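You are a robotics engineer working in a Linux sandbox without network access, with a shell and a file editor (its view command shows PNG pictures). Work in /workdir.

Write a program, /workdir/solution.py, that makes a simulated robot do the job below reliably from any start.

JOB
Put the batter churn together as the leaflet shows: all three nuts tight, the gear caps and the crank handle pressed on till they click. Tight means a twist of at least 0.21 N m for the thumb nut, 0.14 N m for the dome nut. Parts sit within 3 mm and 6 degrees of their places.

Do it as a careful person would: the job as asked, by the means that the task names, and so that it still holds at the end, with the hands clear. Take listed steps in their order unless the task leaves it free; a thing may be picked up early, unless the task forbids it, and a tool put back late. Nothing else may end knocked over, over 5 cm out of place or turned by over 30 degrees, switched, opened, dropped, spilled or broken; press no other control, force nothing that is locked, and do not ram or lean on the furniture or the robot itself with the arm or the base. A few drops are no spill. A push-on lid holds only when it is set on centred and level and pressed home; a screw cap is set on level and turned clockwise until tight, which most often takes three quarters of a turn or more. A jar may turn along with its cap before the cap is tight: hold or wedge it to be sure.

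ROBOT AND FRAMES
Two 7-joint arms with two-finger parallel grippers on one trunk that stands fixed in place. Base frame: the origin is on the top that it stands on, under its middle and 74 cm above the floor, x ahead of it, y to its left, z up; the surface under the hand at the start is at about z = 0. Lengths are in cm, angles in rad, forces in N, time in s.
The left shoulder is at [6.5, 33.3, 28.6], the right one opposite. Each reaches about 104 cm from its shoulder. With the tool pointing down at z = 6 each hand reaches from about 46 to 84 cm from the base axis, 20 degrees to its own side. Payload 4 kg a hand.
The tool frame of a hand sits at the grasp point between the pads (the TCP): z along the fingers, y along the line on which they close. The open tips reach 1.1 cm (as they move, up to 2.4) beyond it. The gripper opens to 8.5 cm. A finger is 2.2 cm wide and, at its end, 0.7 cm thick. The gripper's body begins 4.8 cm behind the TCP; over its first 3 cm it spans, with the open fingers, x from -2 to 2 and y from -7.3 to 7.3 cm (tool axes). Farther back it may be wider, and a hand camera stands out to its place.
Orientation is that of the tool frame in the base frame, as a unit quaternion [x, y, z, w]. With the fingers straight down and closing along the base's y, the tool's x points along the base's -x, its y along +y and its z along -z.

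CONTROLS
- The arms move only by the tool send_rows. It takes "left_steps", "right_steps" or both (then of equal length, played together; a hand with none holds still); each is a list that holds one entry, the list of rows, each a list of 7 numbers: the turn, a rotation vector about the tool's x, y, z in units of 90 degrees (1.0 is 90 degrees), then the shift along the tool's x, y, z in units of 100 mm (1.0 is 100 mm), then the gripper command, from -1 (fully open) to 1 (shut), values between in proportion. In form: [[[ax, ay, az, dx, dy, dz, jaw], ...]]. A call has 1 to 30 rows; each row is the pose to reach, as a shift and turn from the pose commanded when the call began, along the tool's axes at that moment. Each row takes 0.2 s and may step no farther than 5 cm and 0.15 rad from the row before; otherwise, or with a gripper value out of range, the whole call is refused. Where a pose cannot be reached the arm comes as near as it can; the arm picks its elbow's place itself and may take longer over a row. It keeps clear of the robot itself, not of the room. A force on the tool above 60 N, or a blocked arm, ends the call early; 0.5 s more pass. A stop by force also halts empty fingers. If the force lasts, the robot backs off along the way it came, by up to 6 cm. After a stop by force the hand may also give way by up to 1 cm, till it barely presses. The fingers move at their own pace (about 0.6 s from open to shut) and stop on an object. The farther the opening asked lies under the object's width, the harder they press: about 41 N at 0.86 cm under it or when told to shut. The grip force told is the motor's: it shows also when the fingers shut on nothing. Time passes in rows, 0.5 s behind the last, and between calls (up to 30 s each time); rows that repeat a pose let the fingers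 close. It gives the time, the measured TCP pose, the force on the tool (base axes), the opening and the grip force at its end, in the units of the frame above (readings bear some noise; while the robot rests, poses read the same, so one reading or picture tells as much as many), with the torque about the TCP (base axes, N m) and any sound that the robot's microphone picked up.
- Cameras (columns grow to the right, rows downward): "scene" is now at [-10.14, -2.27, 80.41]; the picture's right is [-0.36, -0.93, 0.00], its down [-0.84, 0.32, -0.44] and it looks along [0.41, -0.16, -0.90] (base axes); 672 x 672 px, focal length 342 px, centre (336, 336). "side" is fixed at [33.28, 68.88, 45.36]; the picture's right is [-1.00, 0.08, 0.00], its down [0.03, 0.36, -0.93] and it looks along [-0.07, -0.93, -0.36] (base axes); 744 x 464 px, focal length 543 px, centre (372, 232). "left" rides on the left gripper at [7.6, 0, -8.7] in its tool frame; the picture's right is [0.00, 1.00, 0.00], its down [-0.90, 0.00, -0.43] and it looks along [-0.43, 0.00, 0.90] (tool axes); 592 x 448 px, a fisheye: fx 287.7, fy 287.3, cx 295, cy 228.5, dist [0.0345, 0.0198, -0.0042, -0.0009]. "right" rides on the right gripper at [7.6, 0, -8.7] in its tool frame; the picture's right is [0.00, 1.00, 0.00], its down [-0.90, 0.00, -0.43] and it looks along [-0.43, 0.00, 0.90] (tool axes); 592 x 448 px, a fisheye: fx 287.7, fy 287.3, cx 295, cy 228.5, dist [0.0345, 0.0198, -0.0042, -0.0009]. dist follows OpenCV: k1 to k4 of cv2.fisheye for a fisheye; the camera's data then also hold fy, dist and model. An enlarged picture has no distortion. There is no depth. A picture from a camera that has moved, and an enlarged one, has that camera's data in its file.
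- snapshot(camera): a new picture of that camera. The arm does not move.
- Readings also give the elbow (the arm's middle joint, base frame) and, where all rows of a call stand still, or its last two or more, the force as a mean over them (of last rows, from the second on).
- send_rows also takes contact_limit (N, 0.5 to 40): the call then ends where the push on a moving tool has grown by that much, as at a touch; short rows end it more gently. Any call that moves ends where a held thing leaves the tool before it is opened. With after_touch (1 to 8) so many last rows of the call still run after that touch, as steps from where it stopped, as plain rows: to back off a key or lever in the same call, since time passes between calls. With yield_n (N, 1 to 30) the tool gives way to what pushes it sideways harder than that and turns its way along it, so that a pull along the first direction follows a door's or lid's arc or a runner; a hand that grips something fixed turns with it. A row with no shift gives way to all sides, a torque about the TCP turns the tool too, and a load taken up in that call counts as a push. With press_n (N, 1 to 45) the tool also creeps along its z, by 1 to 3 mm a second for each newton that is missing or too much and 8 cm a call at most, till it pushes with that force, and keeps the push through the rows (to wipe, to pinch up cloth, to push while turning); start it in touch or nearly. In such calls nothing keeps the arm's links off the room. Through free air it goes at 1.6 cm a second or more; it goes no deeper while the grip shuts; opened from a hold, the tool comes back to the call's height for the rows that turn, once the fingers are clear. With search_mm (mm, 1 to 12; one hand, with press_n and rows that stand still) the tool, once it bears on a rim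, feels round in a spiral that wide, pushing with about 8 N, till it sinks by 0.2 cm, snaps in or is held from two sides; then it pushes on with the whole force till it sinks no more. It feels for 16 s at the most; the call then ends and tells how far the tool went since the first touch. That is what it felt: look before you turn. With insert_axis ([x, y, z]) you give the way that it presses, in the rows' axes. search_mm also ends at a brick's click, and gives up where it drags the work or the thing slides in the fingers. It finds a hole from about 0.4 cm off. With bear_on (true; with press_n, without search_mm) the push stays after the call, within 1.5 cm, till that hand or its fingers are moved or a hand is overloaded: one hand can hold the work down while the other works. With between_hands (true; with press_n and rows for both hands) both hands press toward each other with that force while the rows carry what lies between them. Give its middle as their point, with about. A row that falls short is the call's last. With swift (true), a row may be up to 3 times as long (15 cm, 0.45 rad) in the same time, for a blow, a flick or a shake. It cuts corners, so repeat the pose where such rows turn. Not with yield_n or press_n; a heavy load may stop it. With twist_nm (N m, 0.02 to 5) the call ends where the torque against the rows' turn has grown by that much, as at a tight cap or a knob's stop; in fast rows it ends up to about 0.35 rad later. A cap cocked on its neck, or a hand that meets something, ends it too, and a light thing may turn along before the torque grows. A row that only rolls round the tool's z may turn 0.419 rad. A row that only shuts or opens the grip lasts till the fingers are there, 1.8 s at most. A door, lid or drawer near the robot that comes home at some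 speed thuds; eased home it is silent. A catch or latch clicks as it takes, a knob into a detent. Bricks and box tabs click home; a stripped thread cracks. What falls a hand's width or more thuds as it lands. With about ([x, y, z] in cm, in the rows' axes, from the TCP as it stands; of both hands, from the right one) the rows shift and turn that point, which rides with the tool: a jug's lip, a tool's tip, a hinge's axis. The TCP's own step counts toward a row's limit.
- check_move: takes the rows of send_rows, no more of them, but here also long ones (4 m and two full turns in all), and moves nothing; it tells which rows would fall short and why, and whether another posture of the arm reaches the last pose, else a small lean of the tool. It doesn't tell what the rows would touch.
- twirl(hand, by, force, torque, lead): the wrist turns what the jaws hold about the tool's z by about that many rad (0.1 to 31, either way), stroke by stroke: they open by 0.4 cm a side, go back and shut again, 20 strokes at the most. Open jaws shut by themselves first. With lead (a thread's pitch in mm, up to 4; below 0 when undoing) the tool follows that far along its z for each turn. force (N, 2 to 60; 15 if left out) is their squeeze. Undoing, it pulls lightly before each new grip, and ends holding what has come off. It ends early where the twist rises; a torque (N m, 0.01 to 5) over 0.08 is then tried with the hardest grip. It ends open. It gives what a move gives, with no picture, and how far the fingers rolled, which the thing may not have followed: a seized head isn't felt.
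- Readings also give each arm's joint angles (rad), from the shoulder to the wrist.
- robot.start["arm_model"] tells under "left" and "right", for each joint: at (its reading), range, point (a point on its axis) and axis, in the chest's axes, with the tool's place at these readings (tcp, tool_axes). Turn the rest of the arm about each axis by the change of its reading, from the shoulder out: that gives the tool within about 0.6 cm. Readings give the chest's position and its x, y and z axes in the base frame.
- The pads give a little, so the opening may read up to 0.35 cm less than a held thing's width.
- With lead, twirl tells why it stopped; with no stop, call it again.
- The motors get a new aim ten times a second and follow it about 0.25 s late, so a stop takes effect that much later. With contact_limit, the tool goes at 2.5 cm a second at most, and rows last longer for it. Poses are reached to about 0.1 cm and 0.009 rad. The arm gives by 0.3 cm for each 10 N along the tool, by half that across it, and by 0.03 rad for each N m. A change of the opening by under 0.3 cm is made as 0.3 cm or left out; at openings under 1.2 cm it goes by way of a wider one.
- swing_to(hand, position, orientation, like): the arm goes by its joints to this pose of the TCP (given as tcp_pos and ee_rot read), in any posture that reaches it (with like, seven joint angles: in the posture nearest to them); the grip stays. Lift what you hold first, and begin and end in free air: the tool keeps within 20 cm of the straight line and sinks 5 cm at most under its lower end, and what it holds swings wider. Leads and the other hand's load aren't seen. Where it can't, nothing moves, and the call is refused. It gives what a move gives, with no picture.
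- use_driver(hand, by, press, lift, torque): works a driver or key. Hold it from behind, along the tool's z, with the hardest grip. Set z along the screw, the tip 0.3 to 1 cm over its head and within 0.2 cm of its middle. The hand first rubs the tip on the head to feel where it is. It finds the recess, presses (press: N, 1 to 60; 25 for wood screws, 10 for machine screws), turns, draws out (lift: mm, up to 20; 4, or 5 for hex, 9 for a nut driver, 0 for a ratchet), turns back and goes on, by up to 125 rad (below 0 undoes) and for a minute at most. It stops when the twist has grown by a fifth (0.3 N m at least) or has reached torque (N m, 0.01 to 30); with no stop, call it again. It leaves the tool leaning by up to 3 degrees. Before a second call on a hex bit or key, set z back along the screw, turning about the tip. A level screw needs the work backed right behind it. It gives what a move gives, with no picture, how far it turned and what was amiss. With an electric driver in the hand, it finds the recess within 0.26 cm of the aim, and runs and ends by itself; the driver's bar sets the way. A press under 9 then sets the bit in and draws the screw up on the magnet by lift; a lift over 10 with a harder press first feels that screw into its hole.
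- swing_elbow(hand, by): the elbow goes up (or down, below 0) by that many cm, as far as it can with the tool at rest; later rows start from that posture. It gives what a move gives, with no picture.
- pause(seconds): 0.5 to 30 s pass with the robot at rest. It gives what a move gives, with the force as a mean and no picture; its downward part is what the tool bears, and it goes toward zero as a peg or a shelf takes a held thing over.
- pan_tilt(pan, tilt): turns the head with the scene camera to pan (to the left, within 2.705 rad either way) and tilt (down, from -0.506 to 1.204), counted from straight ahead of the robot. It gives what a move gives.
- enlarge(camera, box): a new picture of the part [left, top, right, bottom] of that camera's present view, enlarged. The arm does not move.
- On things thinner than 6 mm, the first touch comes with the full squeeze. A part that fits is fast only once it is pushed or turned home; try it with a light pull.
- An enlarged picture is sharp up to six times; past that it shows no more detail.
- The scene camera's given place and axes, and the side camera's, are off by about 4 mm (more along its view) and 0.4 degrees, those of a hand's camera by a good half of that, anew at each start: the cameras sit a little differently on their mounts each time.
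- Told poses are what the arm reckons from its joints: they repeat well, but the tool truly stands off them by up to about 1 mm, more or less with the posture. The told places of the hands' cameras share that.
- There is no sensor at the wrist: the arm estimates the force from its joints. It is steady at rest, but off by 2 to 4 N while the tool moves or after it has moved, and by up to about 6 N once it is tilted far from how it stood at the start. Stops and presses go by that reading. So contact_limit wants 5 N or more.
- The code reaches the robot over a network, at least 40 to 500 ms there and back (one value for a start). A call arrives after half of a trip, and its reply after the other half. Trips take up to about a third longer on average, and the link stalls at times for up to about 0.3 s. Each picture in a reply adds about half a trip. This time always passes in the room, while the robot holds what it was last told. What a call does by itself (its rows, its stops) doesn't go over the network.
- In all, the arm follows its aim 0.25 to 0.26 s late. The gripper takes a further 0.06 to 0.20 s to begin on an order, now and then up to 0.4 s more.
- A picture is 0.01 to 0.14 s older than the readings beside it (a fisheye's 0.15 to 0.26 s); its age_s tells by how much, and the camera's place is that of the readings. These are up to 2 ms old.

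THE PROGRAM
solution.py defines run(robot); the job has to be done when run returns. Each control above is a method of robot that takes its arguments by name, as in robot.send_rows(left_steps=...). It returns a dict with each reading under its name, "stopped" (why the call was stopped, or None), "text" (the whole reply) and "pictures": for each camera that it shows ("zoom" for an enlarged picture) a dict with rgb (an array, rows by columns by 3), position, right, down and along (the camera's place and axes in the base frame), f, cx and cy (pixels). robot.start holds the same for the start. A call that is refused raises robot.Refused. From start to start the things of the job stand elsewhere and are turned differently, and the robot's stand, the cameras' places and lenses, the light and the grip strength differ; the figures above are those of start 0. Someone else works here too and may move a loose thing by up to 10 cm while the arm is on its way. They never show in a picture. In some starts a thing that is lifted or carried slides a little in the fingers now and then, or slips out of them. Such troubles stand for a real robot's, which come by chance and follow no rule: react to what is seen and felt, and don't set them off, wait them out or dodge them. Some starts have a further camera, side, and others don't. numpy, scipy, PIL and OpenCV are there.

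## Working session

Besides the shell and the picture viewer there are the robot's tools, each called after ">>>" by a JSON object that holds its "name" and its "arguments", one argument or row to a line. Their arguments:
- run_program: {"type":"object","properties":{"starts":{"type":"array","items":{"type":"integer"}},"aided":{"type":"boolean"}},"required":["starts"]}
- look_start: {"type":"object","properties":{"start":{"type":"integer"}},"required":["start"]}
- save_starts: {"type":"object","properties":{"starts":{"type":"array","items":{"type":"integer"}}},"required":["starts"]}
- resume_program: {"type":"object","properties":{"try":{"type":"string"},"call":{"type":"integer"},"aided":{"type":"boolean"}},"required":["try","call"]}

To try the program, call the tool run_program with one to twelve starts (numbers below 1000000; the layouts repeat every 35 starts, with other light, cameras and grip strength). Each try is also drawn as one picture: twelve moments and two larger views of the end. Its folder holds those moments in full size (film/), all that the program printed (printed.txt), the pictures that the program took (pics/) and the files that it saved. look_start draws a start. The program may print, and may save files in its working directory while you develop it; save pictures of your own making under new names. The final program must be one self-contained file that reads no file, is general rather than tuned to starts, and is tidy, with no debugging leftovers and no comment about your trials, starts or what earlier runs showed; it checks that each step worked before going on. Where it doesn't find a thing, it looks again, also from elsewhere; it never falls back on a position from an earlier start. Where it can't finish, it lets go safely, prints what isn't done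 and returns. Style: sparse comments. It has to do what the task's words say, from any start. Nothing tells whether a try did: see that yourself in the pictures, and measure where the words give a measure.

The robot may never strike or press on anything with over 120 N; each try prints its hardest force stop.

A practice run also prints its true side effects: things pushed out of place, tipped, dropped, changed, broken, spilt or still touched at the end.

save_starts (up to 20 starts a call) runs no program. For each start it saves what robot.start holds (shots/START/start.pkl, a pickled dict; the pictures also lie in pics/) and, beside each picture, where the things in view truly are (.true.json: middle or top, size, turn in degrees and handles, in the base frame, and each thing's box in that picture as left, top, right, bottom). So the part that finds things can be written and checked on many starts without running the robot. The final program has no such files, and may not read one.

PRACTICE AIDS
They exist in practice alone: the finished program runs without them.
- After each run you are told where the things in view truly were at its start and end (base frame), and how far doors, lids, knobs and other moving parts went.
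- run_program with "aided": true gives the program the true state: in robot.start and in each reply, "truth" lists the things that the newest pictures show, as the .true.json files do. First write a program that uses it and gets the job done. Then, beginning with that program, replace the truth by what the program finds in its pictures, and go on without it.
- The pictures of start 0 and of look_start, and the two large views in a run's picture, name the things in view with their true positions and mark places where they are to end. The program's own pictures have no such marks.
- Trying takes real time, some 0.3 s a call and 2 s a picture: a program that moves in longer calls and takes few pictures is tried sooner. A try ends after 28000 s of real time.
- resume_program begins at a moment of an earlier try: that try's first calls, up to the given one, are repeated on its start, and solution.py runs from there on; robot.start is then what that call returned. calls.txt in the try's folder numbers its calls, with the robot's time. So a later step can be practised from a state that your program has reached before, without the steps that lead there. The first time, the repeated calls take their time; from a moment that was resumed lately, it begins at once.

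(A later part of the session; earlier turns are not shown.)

```bash
cd /workdir; cat src/d_arm.py src/f_plan.py; cat g9.py ed.py strip.py build.sh
```

```text
# ---------------------------------------------------------------- arms

MAST = mast_shape()


def box_distance(points, low, high):
    beyond = np.maximum(low - points, points - high)
    return np.linalg.norm(np.maximum(beyond, 0), axis=-1) + np.minimum(beyond.max(-1), 0)


def link_distance(points, a, b):
    share = np.clip((points - a) @ (b - a) / ((b - a) @ (b - a)), 0, 1)
    return np.linalg.norm(points - a - share[:, None] * (b - a), axis=1)


class Linkage:
    """An arm as shoulder, elbow and wrist joints, sized from the robot's own model of it."""

    def __init__(self, model, chest):
        pose, points, axes = np.eye(4), [], []
        for at, point, axis in zip(model["at"], model["point"], model["axis"]):
            points.append(apply(pose, point) + chest)
            axes.append(pose[:3, :3] @ axis)
            pose = pose @ frame(point) @ turn(unit(np.array(axis)), -at) @ frame(-np.array(point))
        self.shoulder = np.r_[points[0][:2], points[1][2]]
        self.lengths = np.diff([points[1][2], points[3][2], points[5][2], (apply(pose, model["tcp"]) + chest)[2]])
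        self.signs = np.round(np.sum(axes, axis=1))
        self.low, self.high = np.array(model["range"]).T

    def forward(self, joints):
        """The tool's pose, the elbow and the wrist."""
        a, pose, stops = joints * self.signs, frame(self.shoulder), []
        for k, length in enumerate(self.lengths):
            pose = pose @ turn(UP, a[2 * k]) @ turn(Y, a[2 * k + 1]) @ shift(z=length)
            stops.append(pose[:3, 3])
        return pose @ turn(UP, a[6] + PI), stops[0], stops[1]

    def solve(self, tool, roll_margin=0.2):
        """The elbow-up joint angles for a tool pose, or None."""
        upper, lower, last = self.lengths
        wrist = tool[:3, 3] - last * tool[:3, 2] - self.shoulder
        span = np.linalg.norm(wrist)
        if not 15 < span < upper + lower - 1:
            return None
        swing = np.arctan2(wrist[1], wrist[0])
        lean = np.arctan2(np.hypot(*wrist[:2]), wrist[2]) - np.arccos((upper ** 2 + span ** 2 - lower ** 2) / (2 * upper * span))
        bend = PI - np.arccos((upper ** 2 + lower ** 2 - span ** 2) / (2 * upper * lower))
        rest = turn(Y, -lean - bend) @ turn(UP, -swing) @ tool @ turn(UP, PI)
        spin = np.arctan2(rest[1, 2], rest[0, 2]) if np.hypot(rest[0, 2], rest[1, 2]) > 0.02 else 0.0
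        spin = wrap(spin, PI) if abs(spin) > 2.2 else spin
        rest = turn(UP, -spin) @ rest
        nod = np.arctan2(rest[0, 2], rest[2, 2])
        joints = np.array([swing, lean, 0, bend, spin, nod, yaw_of(turn(Y, -nod) @ rest)]) * self.signs
        margin = np.array([0.8, 0.1, 0, 0.06, 0.3, 0.08, roll_margin])
        if lean < -0.6 or (joints < self.low + margin).any() or (joints > self.high - margin).any():
            return None
        return joints

    def links(self, joints):
        """Capsules (end, end, radius) round the arm from its base to the gripper."""
        tool, elbow, wrist = self.forward(joints)
        return [(self.shoulder * (1, 1, 0), self.shoulder - 8 * UP, 5.0), (self.shoulder, elbow, 6.0),
                (elbow, wrist, 5.2), (wrist, tool[:3, 3] - 17 * tool[:3, 2], 4.6)]

    def shape(self, joints, count=5):
        """The first links of the arm; the fifth is the gripper."""
        shape = Shape(0.8)
        for link in self.links(joints)[:count]:
            shape.tube(*link)
        if count == 5:
            shape = shape + Shape(0.8).slab(oblong(8, 7.3), -16, 2.4, (2, 0)).moved(self.forward(joints)[0])
        return shape


class Hand:
    def __init__(self, robot, side, readings):
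        self.robot, self.side, self.readings = robot, side, readings
        self.other = None
        self.linkage = Linkage(robot.start["arm_model"][side], np.array(robot.start["chest position"]))
        self.lens = View(robot.start["pictures"][side], np.eye(4), MOUNT, 0)
        self.lens.screen = Shape()
        self.mount = MOUNT
        self.aim = self.pose
        self.jaw, self.span = -1.0, 0.0
        self.load = self.grip = self.way_back = None
        self.heard = ""
        self.still = False

    def read(self, name):
        return np.array(self.readings[f"{self.side}_{name}"], float)

    @property
    def pose(self):
        return frame(self.read("tcp_pos"), Rotation.from_quat(self.read("ee_rot")).as_matrix())

    @property
    def joints(self):
        return self.read("joint angles")

    @property
    def opening(self):
        return float(self.read("grip_width"))

    @property
    def load_points(self):
        return None if self.load is None else apply(self.grip, self.load.kind.shape.cloud)

    @property
    def clicked(self):
        return "snap" in self.heard or "click" in self.heard

    def call(self, control, aim=None, **arguments):
        """Uses a control. The pose that the arm aims for is tracked, as it stops a little off it at random."""
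        reply = getattr(self.robot, control)(**arguments)
        self.readings.update(reply)
        self.heard += reply["text"]
        self.still = False
        off = np.ones(6) if aim is None or reply["stopped"] else six_of(inverse(aim) @ self.pose)
        self.aim = aim if np.linalg.norm(off[:3]) < 0.3 and np.linalg.norm(off[3:]) < 0.03 else self.pose
        if self.load and self.opening < 0.5 * self.span:
            thing, self.load = self.load, None
            thing.pose = self.pose @ self.grip
            raise Lost(thing, "has slipped out of the fingers")
        return reply

    def rows(self, steps, **options):
        rows = [[*(step[3:] / (PI / 2)), *(step[:3] / 10), self.jaw] for step in np.array(steps, float)]
        aim = None if "press_n" in options else self.aim @ twist(steps[-1])
        return self.call("send_rows", aim, **{self.side + "_steps": [np.array(rows).tolist()]}, **options)

    def move(self, target, pace=2.5, touch=None):
        """Goes straight to a pose, by pace cm a row; given a force to feel for, returns whether that ended it."""
        while True:
            way = six_of(inverse(self.aim) @ target)
            count = int(max(np.linalg.norm(way[:3]) / pace, np.linalg.norm(way[3:]) / 0.1)) + 1
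            before = self.pose
            stopped = self.rows([way * (k + 1) / count for k in range(min(count, 30))], contact_limit=touch or 18)["stopped"]
            if stopped and not touch:
                raise Trouble("the hand has run into something")
            if stopped or count <= 30 or np.allclose(before, self.pose, atol=0.05):
                return bool(stopped)

    def settle(self, target, within=0.04):
        """Comes down to a pose till it is met finely."""
        for _ in range(4):
            way = [six_of(inverse(self.aim) @ shift(*offset) @ target) for offset in ((0.15, 0.15, 0.4), (0, 0, 0.3), (0, 0, 0))]
            self.rows([way[0], way[0], way[1], way[1], way[2]])
            miss = (self.pose[:3, 3] - target[:3, 3]) * (1, 1, 0)
            dbg('   #settle', (self.pose[:3, 3] - target[:3, 3]) * 10, six_of(inverse(self.pose) @ target)[3:] * 1000)
            if np.linalg.norm(miss) < within:
                break
            self.aim = frame(0.35 * miss) @ self.aim

    def swing_to(self, target, joints):
        return self.call("swing_to", target, hand=self.side, position=target[:3, 3].tolist(), like=joints.tolist(),
                         orientation=Rotation.from_matrix(target[:3, :3]).as_quat().tolist())

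    def swing(self, target, joints):
        """Goes to a pose by the joints, and back again if it meets something; returns whether there was a way."""
        start = self.pose, self.joints
        try:
            reply = self.swing_to(target, joints)
        except self.robot.Refused:
            return False
        if reply["stopped"] or np.linalg.norm(self.pose[:3, 3] - target[:3, 3]) > 1:
            ahead = frame(4 * unit(target[:3, 3] - self.pose[:3, 3])) @ self.pose
            with contextlib.suppress(self.robot.Refused):
                self.swing_to(*start)
            raise Blocked(apply(ahead, [(0, 0, 0), (0, 0, -7), (0, 0, -14)]))
        return True

    def open(self, width):
        self.jaw = float(np.clip(1 - width / 4.25, -1, 1))
        self.rows([np.zeros(6)])

    def rest(self):
        if not self.still:
            self.call("pause", self.aim, seconds=0.5)
            self.still = True

    def glance(self):
        self.rest()
        picture = self.robot.snapshot(camera=self.side)["pictures"][self.side]
        arms = self.linkage.shape(self.joints, 2) + self.other.linkage.shape(self.other.joints) + MAST
        return View(picture, self.pose, self.mount, self.opening, arms)

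    def look(self, point, radius):
        """A picture of that much round a point, enlarged as far as it goes."""
        self.rest()
        local = apply(inverse(self.pose @ self.mount), point)
        half = max(48, self.lens.focal[0] * np.arctan(radius / np.linalg.norm(local)))
        if half > 100 and half + np.linalg.norm(self.lens.pixels(local) - self.lens.centre) > 200:
            return self.glance()
        middle = np.clip(self.lens.pixels(local), half, self.lens.size - half)
        box = [int(edge) for edge in (*(middle - half), *(middle + half))]
        picture = self.robot.enlarge(camera=self.side, box=box)["pictures"]["zoom"]
        return View(picture, self.pose, self.mount, self.opening)

    def inspect(self, pose, spots):
        """Close looks at those spots of a thing that are in view."""
        points = apply(pose, spots[:, :3])
        seen = self.lens.shows(apply(MOUNT @ inverse(self.pose @ self.mount), points), 10)
        return [self.look(point, radius) for point, radius in zip(points[seen], spots[seen, 3])]


# ---------------------------------------------------------------- planning

SHELF_DEPTH, SHELF_LOW, SHELF_HIGH = 25.0, 68.5, 105.0
CORNERS = np.array(list(itertools.product((0, 1), repeat=3)))


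def thinned(points, cell):
    return points[np.unique(np.round(points / cell), axis=0, return_index=True)[1]]


class Space:
    """What one arm has to keep clear of."""

    def __init__(self, scene, hand, without=(), other_joints=None):
        self.hand, self.linkage = hand, hand.linkage
        other = hand.other.linkage.shape(hand.other.joints if other_joints is None else other_joints)
        self.things = scene.points([*without, hand.load])
        self.bulk = np.concatenate([other.cloud, MAST.cloud])
        self.coarse = np.concatenate([thinned(self.things, 2.0), self.bulk])
        self.tree = cKDTree(np.concatenate([self.things, self.bulk]))
        self.tray = scene.one(TRAY)
        self.far, self.right = scene.walls

    def to_room(self, points):
        shelf = box_distance(points, np.array([self.far - SHELF_DEPTH, -200, SHELF_LOW]), np.array([200, 200, SHELF_HIGH]))
        return np.min([shelf, self.far - points[:, 0], points[:, 1] - self.right], 0)

    def to_table(self, points):
        heights = points[:, 2]
        if self.tray:
            half = np.array([*TRAY.size, TRAY_TOP])
            heights = np.minimum(heights, box_distance(apply(inverse(self.tray.pose), points), -half, half))
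        return heights.min()

    def room(self, points):
        return min(self.tree.query(points)[0].min(), self.to_room(points).min())

    def way_out(self, points, least=4.5):
        """How far these points have to rise to be clear of what is round them."""
        around = cKDTree(points[:, :2]).query(self.things[:, :2], distance_upper_bound=1.5)[0] < 1.5
        return max(least, self.things[around, 2].max(initial=1) + 1.5 - points[:, 2].min())

    def gap(self, joints, opening, tool=None, load=None):
        """The least room round the hand, the arm and the points of a load; bulky things are given more."""
        links = self.linkage.links(joints)
        tool = self.linkage.forward(joints)[0] if tool is None else tool
        boxes, local = hand_boxes(opening), inverse(tool)
        corners = np.where(CORNERS[:, None], boxes[:, 1], boxes[:, 0]).reshape(-1, 3)
        corners = apply(tool, np.r_[corners, corners * (1, -1, 1)])
        gaps = [self.to_room(corners).min() - 0.7, self.to_table(corners) + 0.3]
        centre = apply(tool, (1, 0, -7))
        for points, extra in ((self.things, 0), (self.bulk, 1.5)):
            near = apply(local, points[((points - centre) ** 2).sum(1) < 15.5 ** 2])
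            if len(near):
                near[:, 1] = abs(near[:, 1])
                gaps.append(box_distance(near[:, None], boxes[:, 0], boxes[:, 1]).min() - extra)
        for a, b, radius in links[1:]:
            line = a + np.linspace(0.15, 1, 8)[:, None] * (b - a)
            gaps += [link_distance(self.coarse, a, b).min() - radius - 1.2, self.to_room(line).min() - radius - 0.8]
        front = np.r_[corners, [links[3][0], links[3][1]]]
        body = np.r_[np.zeros(len(corners)), links[3][2], links[3][2]]
        if load is not None:
            load = apply(tool, load)
            gaps += [self.tree.query(load)[0].min(), self.to_table(load) + 0.3, self.to_room(load).min() - 0.7]
            front, body = np.r_[front, load], np.r_[body, np.zeros(len(load))]
        gaps += [(link_distance(front, a, b) - body).min() - radius - 1.5 for a, b, radius in links[:2]]
        return min(gaps)

    def reach(self, tool, opening, load=None):
        """The joint angles for a tool pose and the room there; no room if it is out of reach."""
        joints = self.linkage.solve(tool)
        return (None, -9.0) if joints is None else (joints, self.gap(joints, opening, tool, load))

    def straight(self, a, b, opening, load=None):
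        way = six_of(inverse(a) @ b)
        count = int(np.linalg.norm(way[:3]) / 1.5) + 2
        return min(self.reach(a @ twist(way * share), opening, load)[1] for share in np.linspace(0, 1, count))

    def passable(self, a, b, opening, load, margin):
        count = int(abs((b - a) * (1.5, 1.5, 1.5, 1.5, 1, 1, 0.4)).max() / 0.06) + 3
        ends = [self.gap(joints, opening, load=load) for joints in (a, b)]
        for k in sorted(range(1, count), key=lambda k: k % 4):
            wanted = min(margin, ends[0] - 0.15 + 0.25 * (k - 1), ends[1] - 0.15 + 0.25 * (count - 1 - k))
            if self.gap(a + (b - a) * k / count, opening, load=load) < wanted:
                return False
        return True

    def waypoints(self, start, goal):
        """Poses over both ends of a way and high over the table."""
        base = self.linkage.shoulder * (1, 1, 0)
        for joints in (start, goal):
            tool = self.linkage.forward(joints)[0]
            inward = unit((0.8 * base + 28 * X - tool[:3, 3]) * (1, 1, 0))
            for rise, draw in ((6, 0), (12, 0), (20, 0), (8, 10), (16, 12), (26, 8), (0, 14)):
                yield frame(min(rise, max(0, 36 - tool[2, 3])) * UP + draw * inward) @ tool
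        for angle, radius, z in itertools.product((-0.9, -0.45, 0, 0.45, 0.9), (26, 36), (30, 38)):
            yaw = angle - (start[6] + goal[6]) / 2 * self.linkage.signs[6]
            yield upright(base + radius * heading(angle) + z * UP, yaw) @ DOWN

    def ways_out(self, end, opening, load, margin, dice):
        """Postures that can be reached from one in a narrow spot, found by random steps."""
        stops = [end]
        for _ in range(300):
            last = stops[dice.integers(len(stops))]
            stop = last + dice.normal(0, (0.15, 0.12, 0.08, 0.15, 0.08, 0.12, 0.2)) * dice.uniform(0.2, 1.2)
            if (stop > self.linkage.low + 0.1).all() and (stop < self.linkage.high - 0.1).all():
                if self.gap(stop, opening, load=load) > margin and self.passable(last, stop, opening, load, margin):
                    stops.append(stop)
            if len(stops) > 18:
                break
        return stops[1:]

    def route(self, start, goal, opening, load, dice):
        """Postures that lead from one to another in free air."""
        stops = [self.reach(pose, opening, load) for pose in self.waypoints(start, goal)]
        for margin, ends in ((1.8, ()), (1.8, (start, goal)), (0.6, (start, goal))):
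            nodes = [start, goal] + [joints for joints, gap in stops if gap > margin]
            nodes += [stop for end in ends for stop in self.ways_out(end, opening, load, margin, dice)]
            cost = np.array([[np.linalg.norm(a - b) + 0.3 for b in nodes] for a in nodes])
            checked = set()
            for _ in range(600):
                before = dijkstra(cost, indices=1, return_predecessors=True)[1]
                if before[0] < 0:
                    break
                path = [0]
                while path[-1] != 1:
                    path.append(before[path[-1]])
                for i, j in zip(path, path[1:]):
                    if (i, j) not in checked and not self.passable(nodes[i], nodes[j], opening, load, margin):
                        cost[i, j] = cost[j, i] = np.inf
                        break
                    checked.add((i, j))
                else:
                    return [nodes[k] for k in path[1:]]
        raise Trouble("there is no free way for the arm")
exec(open('g7.py').read().split("if __name__")[0])
import re
def case(run,n):
    L=open(f'runs/{run}/log.txt').read().split('\n'); i=next(i for i,l in enumerate(L) if l.startswith(f'held {n} '))
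    head=next(l for l in L[i::-1] if l.startswith('=====')); name,side=re.match(r'===== (?:stage )?(.*) (left|right)',head).groups()
    kind={k.name:k for k in SMALL+LARGE}[name]; v=vs(run,side,range(n,min(n+len(kind.spots),10000))) if kind is BRIDGE else vs(run,side,[n])
    v=[x for x in v if np.allclose(x.tool,v[0].tool,atol=0.02)]
    op=float(re.search(r' w (\S+)',next(l for l in L[i::-1] if ' w ' in l and l.startswith('   #')))[1])
    h=H(kind,v,twist(np.array(eval(L[i].split('grip ')[1]))),op); h.span=kind.hold[0]
    return h
if __name__=='__main__':
    ims=[]
    for run,n in (('025_start50',228),('025_start39',106),('025_start39',114),('025_start53',96)):
        h=case(run,n); k=h.load.kind; ims.append(crop(h.v[-1],k.shape,h.pose@h.grip,min(k.radius,5.5)+0.4,380))
    save(ims,4)
def _p(p): return '/workdir/src/'+p+('' if p.endswith('.py') else '.py')
def sub(p,a,b,n=1):
    s=open(_p(p)).read(); assert a in s,(p,a[:60]); assert n==0 or s.count(a)==n,(p,a[:60],s.count(a)); open(_p(p),'w').write(s.replace(a,b))
def between(p,a,b,new):
    s=open(_p(p)).read(); i=s.index(a); j=s.index(b,i) if b else len(s); open(_p(p),'w').write(s[:i]+new+s[j:])
import glob,re,ast
s=''.join(open(f).read() for f in sorted(glob.glob('/workdir/src/[a-i]_*.py')))
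s=re.sub(r'(?m)^ *(dbg\(|checkpoint\(|if _seen: ).*\n','',s)
a='''        part = self.persist(self.fit, kind, Seat(host, offset, entry, spots, **options))
        return part
'''
assert a in s
s=s.replace(a,'''        return self.persist(self.fit, kind, Seat(host, offset, entry, spots, **options))
''')
s=re.sub(r'\n{4,}','\n\n\n',s).rstrip()+'\n'
s=re.sub(r'([^\n])\n\n# -----',r'\1\n\n\n# -----',s)
ast.parse(s); open('/workdir/solution.py','w').write(s)
cd /workdir; cat src/[a-i]_*.py "$@" src/z_debug.py > solution.py; python -c "import ast;ast.parse(open('solution.py').read())"
```

```bash
cd /workdir; cat src/c_vision.py; cat src/z_debug.py; cat g7.py | head -40; cat lib.py | head -80
```

```text
# ---------------------------------------------------------------- seeing

CAMERA_LEAN = 0.4447
MOUNT = frame((7.57, 0, -8.7)) @ turn(Y, -CAMERA_LEAN) @ turn(UP, PI / 2)


def tip_reach(opening):
    return 2.4 - 5.7 * (1 - np.sqrt(1 - ((opening / 2 - 0.5) / 5.7) ** 2))


def hand_boxes(opening):
    """The gripper as boxes (low corner, high corner) in the tool frame, for one side of y."""
    gap, tip = opening / 2, tip_reach(opening)
    return np.array([
        [(-1.1, gap, tip - 1.5), (1.1, gap + 0.85, tip)],
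        [(-1.15, gap, tip - 3.8), (1.15, gap + 1.5, tip - 1.5)],
        [(-1.95, gap * 0.8, tip - 5.5), (1.95, gap + 2.9, tip - 3.8)],
        [(-2.0, 0, -8.0), (2.0, 4.9 + gap * 0.57, min(tip - 5.5, -4.8))],
        [(-3.2, 0, -14.0), (3.2, 3.8, -7.0)],
        [(-5.8, 0, -11.5), (-3.0, 1.8, -7.0)],
        [(3.0, 0, -12.0), (9.7, 1.6, -7.6)],
        [(0.0, 0, -15.8), (8.2, 4.7, -12.3)]])


def finger_shape(opening):
    shape = Shape()
    for (low, high), flip in itertools.product(hand_boxes(opening)[:5], (1, -1)):
        shape.solids.append(np.column_stack([np.r_[np.eye(3), -np.eye(3)] * (1, flip, 1), np.r_[-high, low]]))
    return shape


class View:
    """A hand camera's picture with the place it was taken from."""

    def __init__(self, picture, tool, mount, opening, arms=None):
        self.rgb, self.tool, self.opening = np.ascontiguousarray(picture["rgb"]), tool, opening
        self.focal = np.array([picture["f"], picture.get("fy", picture["f"])])
        self.centre = np.array([picture["cx"], picture["cy"]])
        self.bend = picture["dist"] if picture.get("model") == "fisheye" else None
        self.size = np.array(self.rgb.shape[1::-1])
        self.smooth = cv2.GaussianBlur(self.rgb.astype(np.float32), (0, 0), 0.8)
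        self.cache = {}
        self.pose = tool @ mount
        self.screen = finger_shape(opening).moved(tool) + (arms or Shape())

    @property
    def eye(self):
        return self.pose[:3, 3]

    def pixels(self, local):
        if self.bend is None:
            return self.centre + self.focal * local[..., :2] / np.maximum(local[..., 2:], 0.1)
        radius = np.linalg.norm(local[..., :2], axis=-1, keepdims=True) + 1e-9
        angle = np.arctan2(radius, local[..., 2:])
        return self.centre + self.focal * local[..., :2] / radius * angle * np.polyval([*self.bend[::-1], 1], angle ** 2)

    def project(self, points):
        return self.pixels(apply(inverse(self.pose), points))

    def shows(self, points, margin=4):
        uv = self.project(points)
        inside = ((uv > margin) & (uv < self.size - 1 - margin)).all(1)
        if self.bend is not None:
            inside &= np.linalg.norm(uv - self.centre, axis=1) < 315 - margin
        inside[inside] = ~self.screen.hides(points[inside], self.eye, -0.06)
        return inside

    def scale(self, point):
        """Pixels per cm at a point."""
        local = apply(inverse(self.pose), point)
        distance = np.linalg.norm(local)
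        return self.focal[0] / distance * (max(local[2] / distance, 0.5) ** -1.5 if self.bend is None else 1)

    def slopes(self, blur):
        level = int(np.clip(np.round(np.log2(max(blur, 1e-3) / 1.1)), 0, 4))
        if level not in self.cache:
            image = self.smooth
            for _ in range(level):
                image = cv2.pyrDown(image)
            image = cv2.GaussianBlur(np.log(image + 14), (0, 0), 0.8)
            self.cache[level] = [cv2.Sobel(image, -1, dx, 1 - dx, scale=0.4) for dx in (1, 0)]
        return 2 ** level, self.cache[level]

    def sight(self, shape, pose, cover=None):
        """The shape's edge points that show here, with their normals in the picture and their contrast."""
        rows = shape.seen_from(apply(inverse(pose), self.eye))
        points = apply(pose, rows[:, 0])
        keep = self.shows(points)
        if cover is not None:
            keep &= ~cover.hides(points, self.eye, -0.04)
        rows = rows[keep]
        uv, ahead, out = (self.project(apply(pose, rows[:, 0] + 0.01 * step)) for step in (0, rows[:, 1], rows[:, 2]))
        normal = unit(ahead - uv)[:, ::-1] * (1, -1)
        normal *= np.where(((out - uv) * normal).sum(1) < 0, -1, 1)[:, None]
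        return rows[:, 0], uv, normal, rows[:, 3]

    def nearest_edges(self, uv, normal, tone, reach):
        """How far along each normal the best edge lies, and how strong it is."""
        steps = np.arange(-reach - 1.5, reach + 1.6, 0.5)
        line = uv[:, None] + normal[:, None] * steps[:, None]
        profile = sum(sample(self.smooth, line + k * (normal[:, ::-1] * (1, -1))[:, None]) for k in (-1.5, 0, 1.5)) / 3
        level = cv2.blur(profile, (11, 1), borderType=cv2.BORDER_REPLICATE)[:, 2:-2] + 14
        strength = contrast((profile[:, :-4] - profile[:, 4:]) / level, tone[:, None])
        steps, rows = steps[2:-2], np.arange(len(uv))
        peaks = (strength[:, 1:-1] >= strength[:, :-2]) & (strength[:, 1:-1] >= strength[:, 2:])
        merit = peaks * np.sqrt(np.maximum(strength[:, 1:-1], 0)) * np.exp(-0.5 * (steps[1:-1] / (0.6 * reach)) ** 2)
        k = merit.argmax(1) + 1
        before, peak, after = strength[rows, k - 1], strength[rows, k], strength[rows, k + 1]
        offset = steps[k] + 0.25 * np.clip((before - after) / np.minimum(before - 2 * peak + after, -1e-9), -1, 1)
        return offset, peak * peaks[rows, k - 1]


def sample(image, uv):
    uv = uv.astype(np.float32)
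    return cv2.remap(image, uv[..., 0], uv[..., 1], cv2.INTER_LINEAR, borderMode=cv2.BORDER_REPLICATE)


def contrast(step, tone):
    return np.where(tone.any(-1), (step * tone).sum(-1), 0.8 * np.linalg.norm(step, axis=-1))


def lattice(reach, step, axes=(X, Y)):
    ticks = np.arange(-int(reach / step), int(reach / step) + 1) * step
    return np.array(list(itertools.product(ticks, repeat=len(axes)))) @ np.array(axes)


def scan(shape, views, poses, offsets, step, cover=None, keep=3):
    """Tries each pose at each offset; returns the few that match the edges in the views best."""
    results = []
    for pose in poses:
        total, count = np.zeros(len(offsets)), 6
        for view in views:
            points, _, normal, tone = view.sight(shape, pose, cover)
            if not len(points):
                continue
            some = np.unique(np.linspace(0, len(points) - 1, 120).astype(int))
            points, normal, tone = apply(pose, points[some]), normal[some].astype(np.float32), tone[some]
            shrink, (across, down) = view.slopes(0.7 * step * view.scale(pose[:3, 3]))
            uv = view.project(points + offsets[:, None]) / shrink
            across, down = sample(across, uv), sample(down, uv)
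            outward = contrast(-across * normal[:, :1] - down * normal[:, 1:], tone.astype(np.float32))
            sideways = 0.8 * np.linalg.norm(across * normal[:, 1:] - down * normal[:, :1], axis=-1)
            total += np.tanh((outward - 0.7 * sideways) / 0.2).sum(1)
            count += len(points)
        for _ in range(min(keep, 2)):
            best = total.argmax()
            results.append((total[best] / count, frame(offsets[best]) @ pose))
            total[np.linalg.norm(offsets - offsets[best], axis=1) < 2.5 * step] = -1e9
    return [pose for _, pose in sorted(results, key=lambda result: -result[0])[:keep]]


def matches(shape, view, pose, reach, cover=None):
    """Model points with the picture's edge points that belong to them."""
    points, uv, normal, tone = view.sight(shape, pose, cover)
    if not len(points):
        return points, uv, normal, np.zeros(0)
    offset, strength = view.nearest_edges(uv, normal, tone, reach)
    return points, uv + normal * offset[:, None], normal, np.clip((strength - 0.025) / 0.06, 0, 1)


def solve(misses, values, spread, weight, softness, rounds=3):
    """Robust least squares on pixel misses, with the values drawn toward zero by their spread."""
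    for _ in range(rounds):
        miss = misses(values)
        slope = np.column_stack([(misses(values + 1e-4 * step) - miss) / 1e-4 for step in np.eye(len(values))])
        trust = 0.25 * weight / (1 + (miss / softness) ** 2) / max(softness, 1) ** 2
        normal = slope.T @ (slope * trust[:, None]) + np.diag(spread ** -2.0)
        values = values - np.linalg.solve(normal, slope.T @ (trust * miss) + values / spread ** 2)
    return values


class Fit:
    """A shape's pose refined on the edges in some views.

    score: the share of its edges that were found. weakest: that share for the direction in which it is least.
    """

    def __init__(self, shape, views, pose, spread, reach=0.25, cover=None, prior=None):
        prior = pose if prior is None else prior
        spread, values = np.array(spread, float), six_of(inverse(prior) @ pose)
        self.pose, self.score, self.weakest, self.count = pose, 0.0, 0.0, 0
        for share in (1, 0.7, 0.45, 0.3, 0.15, 0.1):
            reaches = [max(2.5, share * reach * view.scale(self.pose[:3, 3])) for view in views]
            found = [matches(shape, view, self.pose, r, cover) for view, r in zip(views, reaches)]
            if sum(len(match[3]) for match in found) < 8:
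                return
            weight = np.concatenate([match[3] for match in found])

            def misses(values):
                placed = prior @ twist(values)
                return np.concatenate([((view.project(apply(placed, points)) - uv) * normal).sum(1)
                                       for view, (points, uv, normal, _) in zip(views, found)])

            values = solve(misses, values, spread, weight, max(0.8, np.mean(reaches) / 4), 2)
            self.pose = prior @ twist(values)
        slack = np.concatenate([np.full(len(match[3]), np.hypot(0.9, 0.012 * view.scale(self.pose[:3, 3])))
                                for view, match in zip(views, found)])
        hits = weight * np.exp(-0.5 * (misses(values) / slack) ** 2)
        facing = (np.concatenate([match[2] for match in found]) @ ring(1, 16).T) ** 8
        self.count, self.score = len(hits), hits.sum() / (len(hits) + 4)
        self.weakest = (hits @ facing / (facing.sum(0) + 1)).min()

    @property
    def merit(self):
        """The score, lowered where only edges that run one way were found."""
        return min(self.score, self.weakest + 0.25)


def locate(shape, views, poses, offsets, step, spread, cover=None, keep=3):
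    starts = scan(shape, views, poses, offsets, step, cover, keep)
    return max((Fit(shape, views, start, spread, 1.8 * step, cover) for start in starts), key=lambda fit: fit.score)


class Map:
    """One picture as seen from above, in brightness, redness and blueness against the table's wood."""
    CELL, HEIGHT = 0.3, 1.0
    XS, YS = np.arange(-6, 76, CELL), np.arange(-88, 80, CELL)
    POINTS = np.stack(np.broadcast_arrays(XS[:, None], YS, HEIGHT), -1)

    def __init__(self, view):
        self.view = view
        self.valid = view.shows(self.POINTS.reshape(-1, 3)).reshape(self.POINTS.shape[:2])
        red, green, blue = np.log(sample(view.smooth, view.project(self.POINTS)) + 6).transpose(2, 0, 1)
        tones = np.stack([green, red - green, blue - green], -1)
        seen = tones[self.valid]
        self.tones = tones - np.median(seen[seen[:, 2] < np.percentile(seen[:, 2], 20)], 0)
        self.tray = np.zeros_like(self.valid)

    def ground(self, cells):
        """The colour that prevails round each of these cells."""
        cells = cells & self.valid
        tones = np.where(cells[..., None], self.tones, np.median(self.tones[cells], 0) if cells.any() else 0)
        coarse = np.clip(tones[::3, ::3] * 60 + 128, 0, 255).astype(np.uint8)
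        return (cv2.resize(cv2.medianBlur(coarse, 9), cells.shape[::-1]) - 128.0) / 60

    def share(self, colour):
        light, red, blue = self.tones.transpose(2, 0, 1)
        grey = ramp(blue, 0.08, 0.2) * ramp(red, -0.03, -0.13) * ramp(red, -0.48, -0.38)
        if colour in ("white", "black"):
            around = np.where(self.tray[..., None], self.ground(self.tray), self.ground(~self.tray))
            odd = ramp(np.linalg.norm((self.tones - around) * (1, 1.5, 1.5), axis=-1), 0.08, 0.3)
            return odd * (grey * ramp(light, -0.6, -0.3) if colour == "white" else np.sqrt(grey) * ramp(light, -0.15, -0.4))
        return {"red": ramp(red, 0.15, 0.35), "green": ramp(red, -0.36, -0.48) * ramp(blue, 0.35, 0.25),
                "brass": ramp(blue, -0.15, -0.35), "grey": grey, "wood": ramp(blue, 0.2, 0.1)}[colour]

    def patches(self, colour, half_x, half_y, free):
        """Poses of the patches of a colour and size that stand out in the free cells, the clearest first."""
        skip = 3 if half_x > 5 else 1
        share = np.where(self.valid & free, self.share(colour), 0.2 * ~self.valid)[::skip, ::skip].astype(np.float32)
        band, cell = min(half_y, 2.0), self.CELL * skip
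        spots = lattice(np.hypot(half_x, half_y) + band, cell)
        yaws = [0.0] if half_x == half_y else np.arange(0, PI, PI / 24)
        levels = []
        for yaw in yaws:
            beyond = np.linalg.norm(np.maximum(abs(apply(turn(UP, -yaw), spots)[:, :2]) - (half_x - band, half_y - band), 0), axis=1)
            inside, around = beyond < band, (beyond > 1.2 * band) & (beyond < 2 * band)
            kernel = inside / inside.sum() - 0.8 * around / around.sum()
            levels.append(cv2.filter2D(share, -1, kernel.reshape(round(len(spots) ** 0.5), -1)))
        level, reach = np.max(levels, 0), 2 * int(1.5 * half_y / cell) + 3
        peaks = (level >= cv2.dilate(level, np.ones((reach, reach), np.uint8))) & (level > 0.3)
        found = zip(level[peaks], self.POINTS[::skip, ::skip][peaks], np.argmax(levels, 0)[peaks])
        return [upright(point, yaws[k]) for _, point, k in sorted(found, key=lambda patch: -patch[0])]

    def right_edge(self):
        """The y at which the wood ends on the right, if that shows."""
        rows = self.valid & (self.XS[:, None] > 15) & (self.XS[:, None] < 65)
        wood = (self.share("wood") * rows).sum(0) / np.maximum(rows.sum(0), 1)
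        rise = np.convolve(wood, np.r_[np.ones(6), 0, -np.ones(6)] / 6, "same")
        rise *= (np.roll(rows.sum(0), 7) > 25) & (self.YS < -38) & (self.YS > -86)
        return self.YS[rise.argmax()] if rise.max() > 0.55 else None


def ramp(values, none, full):
    return np.clip((values - none) / (full - none), 0, 1)

# ======== development harness (not part of the final file)
import pickle, time, traceback, sys
_L = open('log.txt', 'w'); _T0 = time.time()
np.set_printoptions(precision=2, suppress=True, linewidth=200, legacy='1.25')
def dbg(*a): print(*a, file=_L, flush=True)
class _Spy:
    def __init__(s, robot): s.r = robot; s.start = robot.start; s.Refused = robot.Refused; s.n = 0; s.pics = 0
    def __getattr__(s, name):
        def f(**k):
            side = k.get('hand') or k.get('camera') or ('left' if 'left_steps' in k else 'right' if 'right_steps' in k else '')
            opt = {a: b for a, b in k.items() if b != 18 and a not in ('left_steps', 'right_steps', 'hand', 'camera', 'orientation', 'like', 'position', 'box')}
            try: r = getattr(s.r, name)(**k)
            except s.r.Refused as e:
                dbg('   REFUSED', name, side, k.get('position'), e); raise
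            s.n += 1
            extra = [l for l in r['text'].split('\n') if not l.startswith(('time_s', 'left_', 'right_', 'chest', 'head', 'left joints', 'right joints', 'truth'))]
            if name in ('enlarge', 'snapshot'): s.pics += 1; _moves(r); return r
            if name == 'pause' and not extra: return r
            _moves(r)
            h = side or 'left'; st = k.get(h + '_steps')
            dbg(f"   #{s.n} t{r.get('time_s', 0):.0f} {h[0]} {name[:5]}", f"{len(st[0])}r j{st[0][-1][6]:.2f}" if st else '', opt or '', r.get(h + '_tcp_pos'), 'F', r.get(h + '_force'), 'w', r.get(h + '_grip_width'), r.get(h + '_gripper_force'),
                ('J',r.get(h+'_joint angles'),'T',r.get(h+'_ft_torque')) if name=='twirl' or 'twist_nm' in k else '', ('STOP ' + str(r['stopped']).replace('the force on the tool changed by as much as was asked; the commanded pose now lies on the row\'s line, as far along as the tool got','touch').replace('stopped in ','')) if r['stopped'] else '', ' | '.join(e for e in extra if e != r['stopped'] and not e.startswith('stopped')))
            return r
        return f
_seen={}; _W=[]; _held={}; _TF=open('truth.txt','w')
from scipy.optimize import linear_sum_assignment as _lsa
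def _moves(r):
    try: _moves_(r)
    except Exception as e: dbg('HARNESS',repr(e))
def _moves_(r):
    T=r.get('truth') or []
    n=_W[0].left.robot.n if _W else 0
    for name in {t['name'] for t in T}:
        now=[t for t in T if t['name']==name]; old=_seen.setdefault(name,[])
        pairs=list(zip(*_lsa(np.array([[np.linalg.norm(np.subtract(t['centre'],u['centre'])) for u in old] for t in now])))) if old else []
        for i,t in enumerate(now):
            if i not in [a for a,b in pairs]: old.append(dict(t))
        for i,j in pairs:
            t,u=now[i],old[j]; c=np.array(t['centre']); d=np.linalg.norm(c-u['centre'])
            if d>3 and len(old)<2 and name in ('wire beater','bowl wiper','small gear','gear cap','thumb nut'): old.append(dict(t)); continue
            h=next((h for w in _W for h in w.hands if h.load and _TN.get(h.load.kind.name,h.load.kind.name)==name and (np.linalg.norm(h.read('tcp_pos')-u['centre'])<h.load.kind.radius+4.5 or u.get('held')) and u is min(old,key=lambda o:np.linalg.norm(apply(h.pose@h.grip,h.load.kind.middle)-o['centre'])-50*o.get('held',0))),None)
            if h:
                P=frame(r[h.side+'_tcp_pos'],Rotation.from_quat(r[h.side+'_ee_rot']).as_matrix()) if h.side+'_tcp_pos' in r else h.pose; rel=apply(inverse(P),c)
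                if u.get('held') and d>0.05 and np.linalg.norm(rel-u['rel'])>0.3: dbg('SLIDE',n,name,u['rel'],'->',rel,'at',c,t['yaw'],t['tilt']); u['rel']=rel
                if not u.get('held'): u['rel']=rel
                u['held']=True
            elif u.get('held'): u['held']=False; dbg('LEFT',n,name,t['centre'],t['yaw'],t['tilt'])
            if d>0.16 or abs(t['tilt']-u['tilt'])>1 or abs(wrap(t['yaw']-u['yaw'],360))>1 or h:
                if not h and (d>0.16 or abs(t['tilt']-u['tilt'])>1 or abs(wrap(t['yaw']-u['yaw'],360))>1): dbg('TRUTH',n,name,u['centre'],u['yaw'],u['tilt'],'->',t['centre'],t['yaw'],t['tilt'])
                print(n,name,t['centre'],t['yaw'],t['tilt'],file=_TF,flush=True)
                u.update(t)
_WI=Worker.__init__
def _wi(s,robot): _WI(s,robot); _W[:]=[s]
Worker.__init__=_wi
_TN={'foot':'churn foot','bowl':'steel mixing bowl','bridge':'churn bridge','wiper':'bowl wiper','beater':'wire beater'}
def report(scene, T, kind=None):
    if kind is FOOT: return
    for t in scene.loose(kind) if kind else scene.things:
        c=[u for u in T if u['name']==_TN.get(t.kind.name,t.kind.name)]; e=''
        if c:
            u=min(c,key=lambda u:np.linalg.norm(u['centre']-t.middle)); e=f"err {t.middle-u['centre']} tilt {np.degrees(tilt_of(t.pose)):.0f}/{u['tilt']} yaw {np.degrees(yaw_of(t.pose)):.0f}/{u['yaw']}"
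        dbg((' FOUND' if kind else ' R') if not c or np.linalg.norm(t.middle-u['centre'])<1.2 or t.kind is LEAFLET else 'TRUTH-MISS',t.kind.name,t.middle.round(1),round(t.score,2),e)
    if not kind: dbg('walls',scene.walls)
_pick=[]
_V=View.__init__
def _vi(s,picture,tool,mount,opening,arms=None):
    _V(s,picture,tool,mount,opening,arms); s.raw=(picture,tool,mount,opening); s.n=len(_pick); _pick.append(1)
    if _KEEP:
        import os; os.makedirs('v',exist_ok=True)
        p=dict(picture); p['rgb']=cv2.imencode('.jpg',picture['rgb'],[1,95])[1]; pickle.dump((p,tool,mount,opening,arms and arms.solids),open(f'v/{s.n}.pkl','wb'))
View.__init__=_vi
_KEEP=True
_run = run
def run(robot):
    spy = _Spy(robot)
    global _START
    _START = robot.start
    try: _run(spy)
    except Exception:
        dbg(''.join(l for l in traceback.format_exc().splitlines(True)[-9:] if '^^' not in l)); print(traceback.format_exc().splitlines()[-1])
    for w in _W: checkpoint(w,'end')
    dbg('real', round(time.time() - _T0), 'cpu', round(time.process_time()), 'calls', spy.n, 'pics', spy.pics)
_KINDS={k.name:k for k in LARGE+SMALL+(RACK,LEAFLET)}
def checkpoint(w,name):
    if name=='calib' and _seen: report(w.scene,[u for v in _seen.values() for u in v])
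    r=w.left.robot; dbg('CHECKPOINT',name,'call',r.n,'real',round(time.time()-_T0))
    pickle.dump(([(t.kind.name,t.pose,t.score,t.fitted) for t in w.scene.things],w.scene.right_wall,[(h.mount,h.jaw) for h in w.hands],{k:v for k,v in w.left.readings.items() if k not in('pictures',)},_START,w.scene.clutter),open(f'ck_{name}.pkl','wb'))
def restore(robot,cls,path):
    things,wall,hands,readings,start,*rest=pickle.load(open('/workdir/runs/'+path,'rb'))
    global _START
    _START=start; robot.start={**start,**readings,**{k:v for k,v in robot.start.items() if k!='pictures'}}
    w=cls(robot); w.scene.right_wall=wall
    if rest: w.scene.clutter=rest[0]
    for n,p,s,f in things: t=Thing(_KINDS[n],p,s); t.fitted=f; w.scene.things.append(t)
    for h,(m,j) in zip(w.hands,hands): h.mount,h.jaw=m,j
    return w
exec(open('lib.py').read())
def dbg(*a): print(*a[:5])
class H:
    def __init__(s,kind,views,grip,opening): s.load=Thing(kind,np.eye(4)); s.v=views; s.pose=views[0].tool; s.grip=grip; s.opening=opening
    def inspect(s,*a): return s.v
def vs(run,side,ns):
    w=offline(run+'/ck_calib.pkl'); o=[]
    for n in ns:
        v=V(run,n); v.pose=v.tool@getattr(w,side).mount; v.n=n; o.append(v)
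    return o
if __name__=='__main__':
    ims=[]
    v=vs('023_start13','left',[68]); h=H(BOWL,v,inverse(shift(z=-4.52)@v[0].tool)@upright((42.33,44.78,0.05)),0.3); Handler.gauge(h); ims.append(draw(v[0],BOWL.shape,h.pose@h.grip))
    for n in (74,80):
        v=vs('023_start13','left',[n]); h=H(BOWL,v,h.grip,0.3); Handler.gauge(h); ims.append(draw(v[0],BOWL.shape,h.pose@h.grip))
    v=vs('023_start18','right',[91,92,93]); h=H(BRIDGE,v,inverse(shift(z=-4.54)@v[0].tool)@upright((14.23,4.95,2.84),1.1687),0.8); Handler.gauge(h)
    v=vs('023_start13','left',[81]); seated=upright((36.75,7.45,1.4))
    tries = [raised(seated, z) @ turn(heading(k * PI / 4), tilt) for z in np.arange(0, 2.5, 0.4) for k, tilt in [(0, 0), *itertools.product(range(8), (0.1, 0.25))]]
    f=locate(BOWL.shape,v,tries,lattice(0.6,0.2),0.2,LOOSE,None,6); print(f.score,f.pose[:3,3],tilt_of(f.pose)); ims.append(draw(v[0],BOWL.shape,f.pose))
    f=Fit(BOWL.shape,v,seated,(0.3,0.3,0.3,0.1,0.1,0.1),0.6); print(f.score,f.pose[:3,3],tilt_of(f.pose))
    save(ims,2,480)
import glob,pickle,json
from PIL import Image
for _f in sorted(glob.glob('/workdir/src/[a-i]_*.py')): exec(compile(open(_f).read(),_f,'exec'))
np.set_printoptions(precision=2,suppress=True,linewidth=170)
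from tr import truth
def views_of(run):
    return [(s,View(p,T,MOUNT,8.5),q) for s,p,T,q in pickle.load(open(run+'/survey.pkl','rb'))]
def draw(view,shape,pose,im=None,col=(0,255,255),gain=1.3):
    im=np.clip(view.rgb*gain,0,255).astype(np.uint8) if im is None else im
    for u in view.sight(shape,pose)[1]: cv2.circle(im,(int(u[0]*16),int(u[1]*16)),14,col,-1,cv2.LINE_AA,4)
    return im
def save(ims,cols,w=None,name='m'):
    ims=[cv2.resize(m,(w,int(m.shape[0]*w/m.shape[1])),interpolation=cv2.INTER_AREA) if w else m for m in ims]
    h=max(m.shape[0] for m in ims); w=max(m.shape[1] for m in ims); W=np.zeros((h*((len(ims)+cols-1)//cols),w*cols,3),np.uint8)
    for i,m in enumerate(ims): W[i//cols*h:i//cols*h+m.shape[0],i%cols*w:i%cols*w+m.shape[1]]=m
    Image.fromarray(W).save(f'/workdir/pics/{name}.png')
def dbg(*a): pass
def V(run,n):
    p,tool,mount,opening,arms=pickle.load(open(f'/workdir/runs/{run}/v/{n}.pkl','rb')); p['rgb']=cv2.imdecode(p['rgb'],1)
    a=Shape(); a.solids=arms or []
    return View(p,tool,mount,opening,a)
def allV(run): 
    import os
    return {n:V(run,n) for n in range(2,len(os.listdir(f'/workdir/runs/{run}/v')))}
def crop(view,shape,pose,r,size=300,gain=1.4,cover=None,at=None):
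    c=apply(pose,(shape.cloud.min(0)+shape.cloud.max(0))/2) if at is None else at; u=view.project(c[None])[0]; k=size/2/(r*view.scale(c))
    im=cv2.warpAffine(np.clip(view.rgb*gain,0,255).astype(np.uint8),np.array([[k,0,size/2-k*u[0]],[0,k,size/2-k*u[1]]]),(size,size),flags=cv2.INTER_CUBIC)
    for p in (view.sight(shape,pose,cover)[1]-u)*k+size/2: cv2.circle(im,(int(p[0]*16),int(p[1]*16)),14,(0,255,255),-1,cv2.LINE_AA,4)
    return im
class _R:
    Refused=Exception
def offline(path):
    things,wall,hands,readings,start,*rest=pickle.load(open('/workdir/runs/'+path,'rb'))
    r=_R(); r.start={**start,**readings}; w=globals().get('Assembler',Handler)(r); w.scene.right_wall=wall
    K={k.name:k for k in LARGE+SMALL+(RACK,LEAFLET)}
    if rest: w.scene.clutter=rest[0]
    for n,p,s,f in things: t=Thing(K[n],p,s); t.fitted=f; w.scene.things.append(t)
    for h,(m,j) in zip(w.hands,hands): h.mount,h.jaw=m,j
    return w
```

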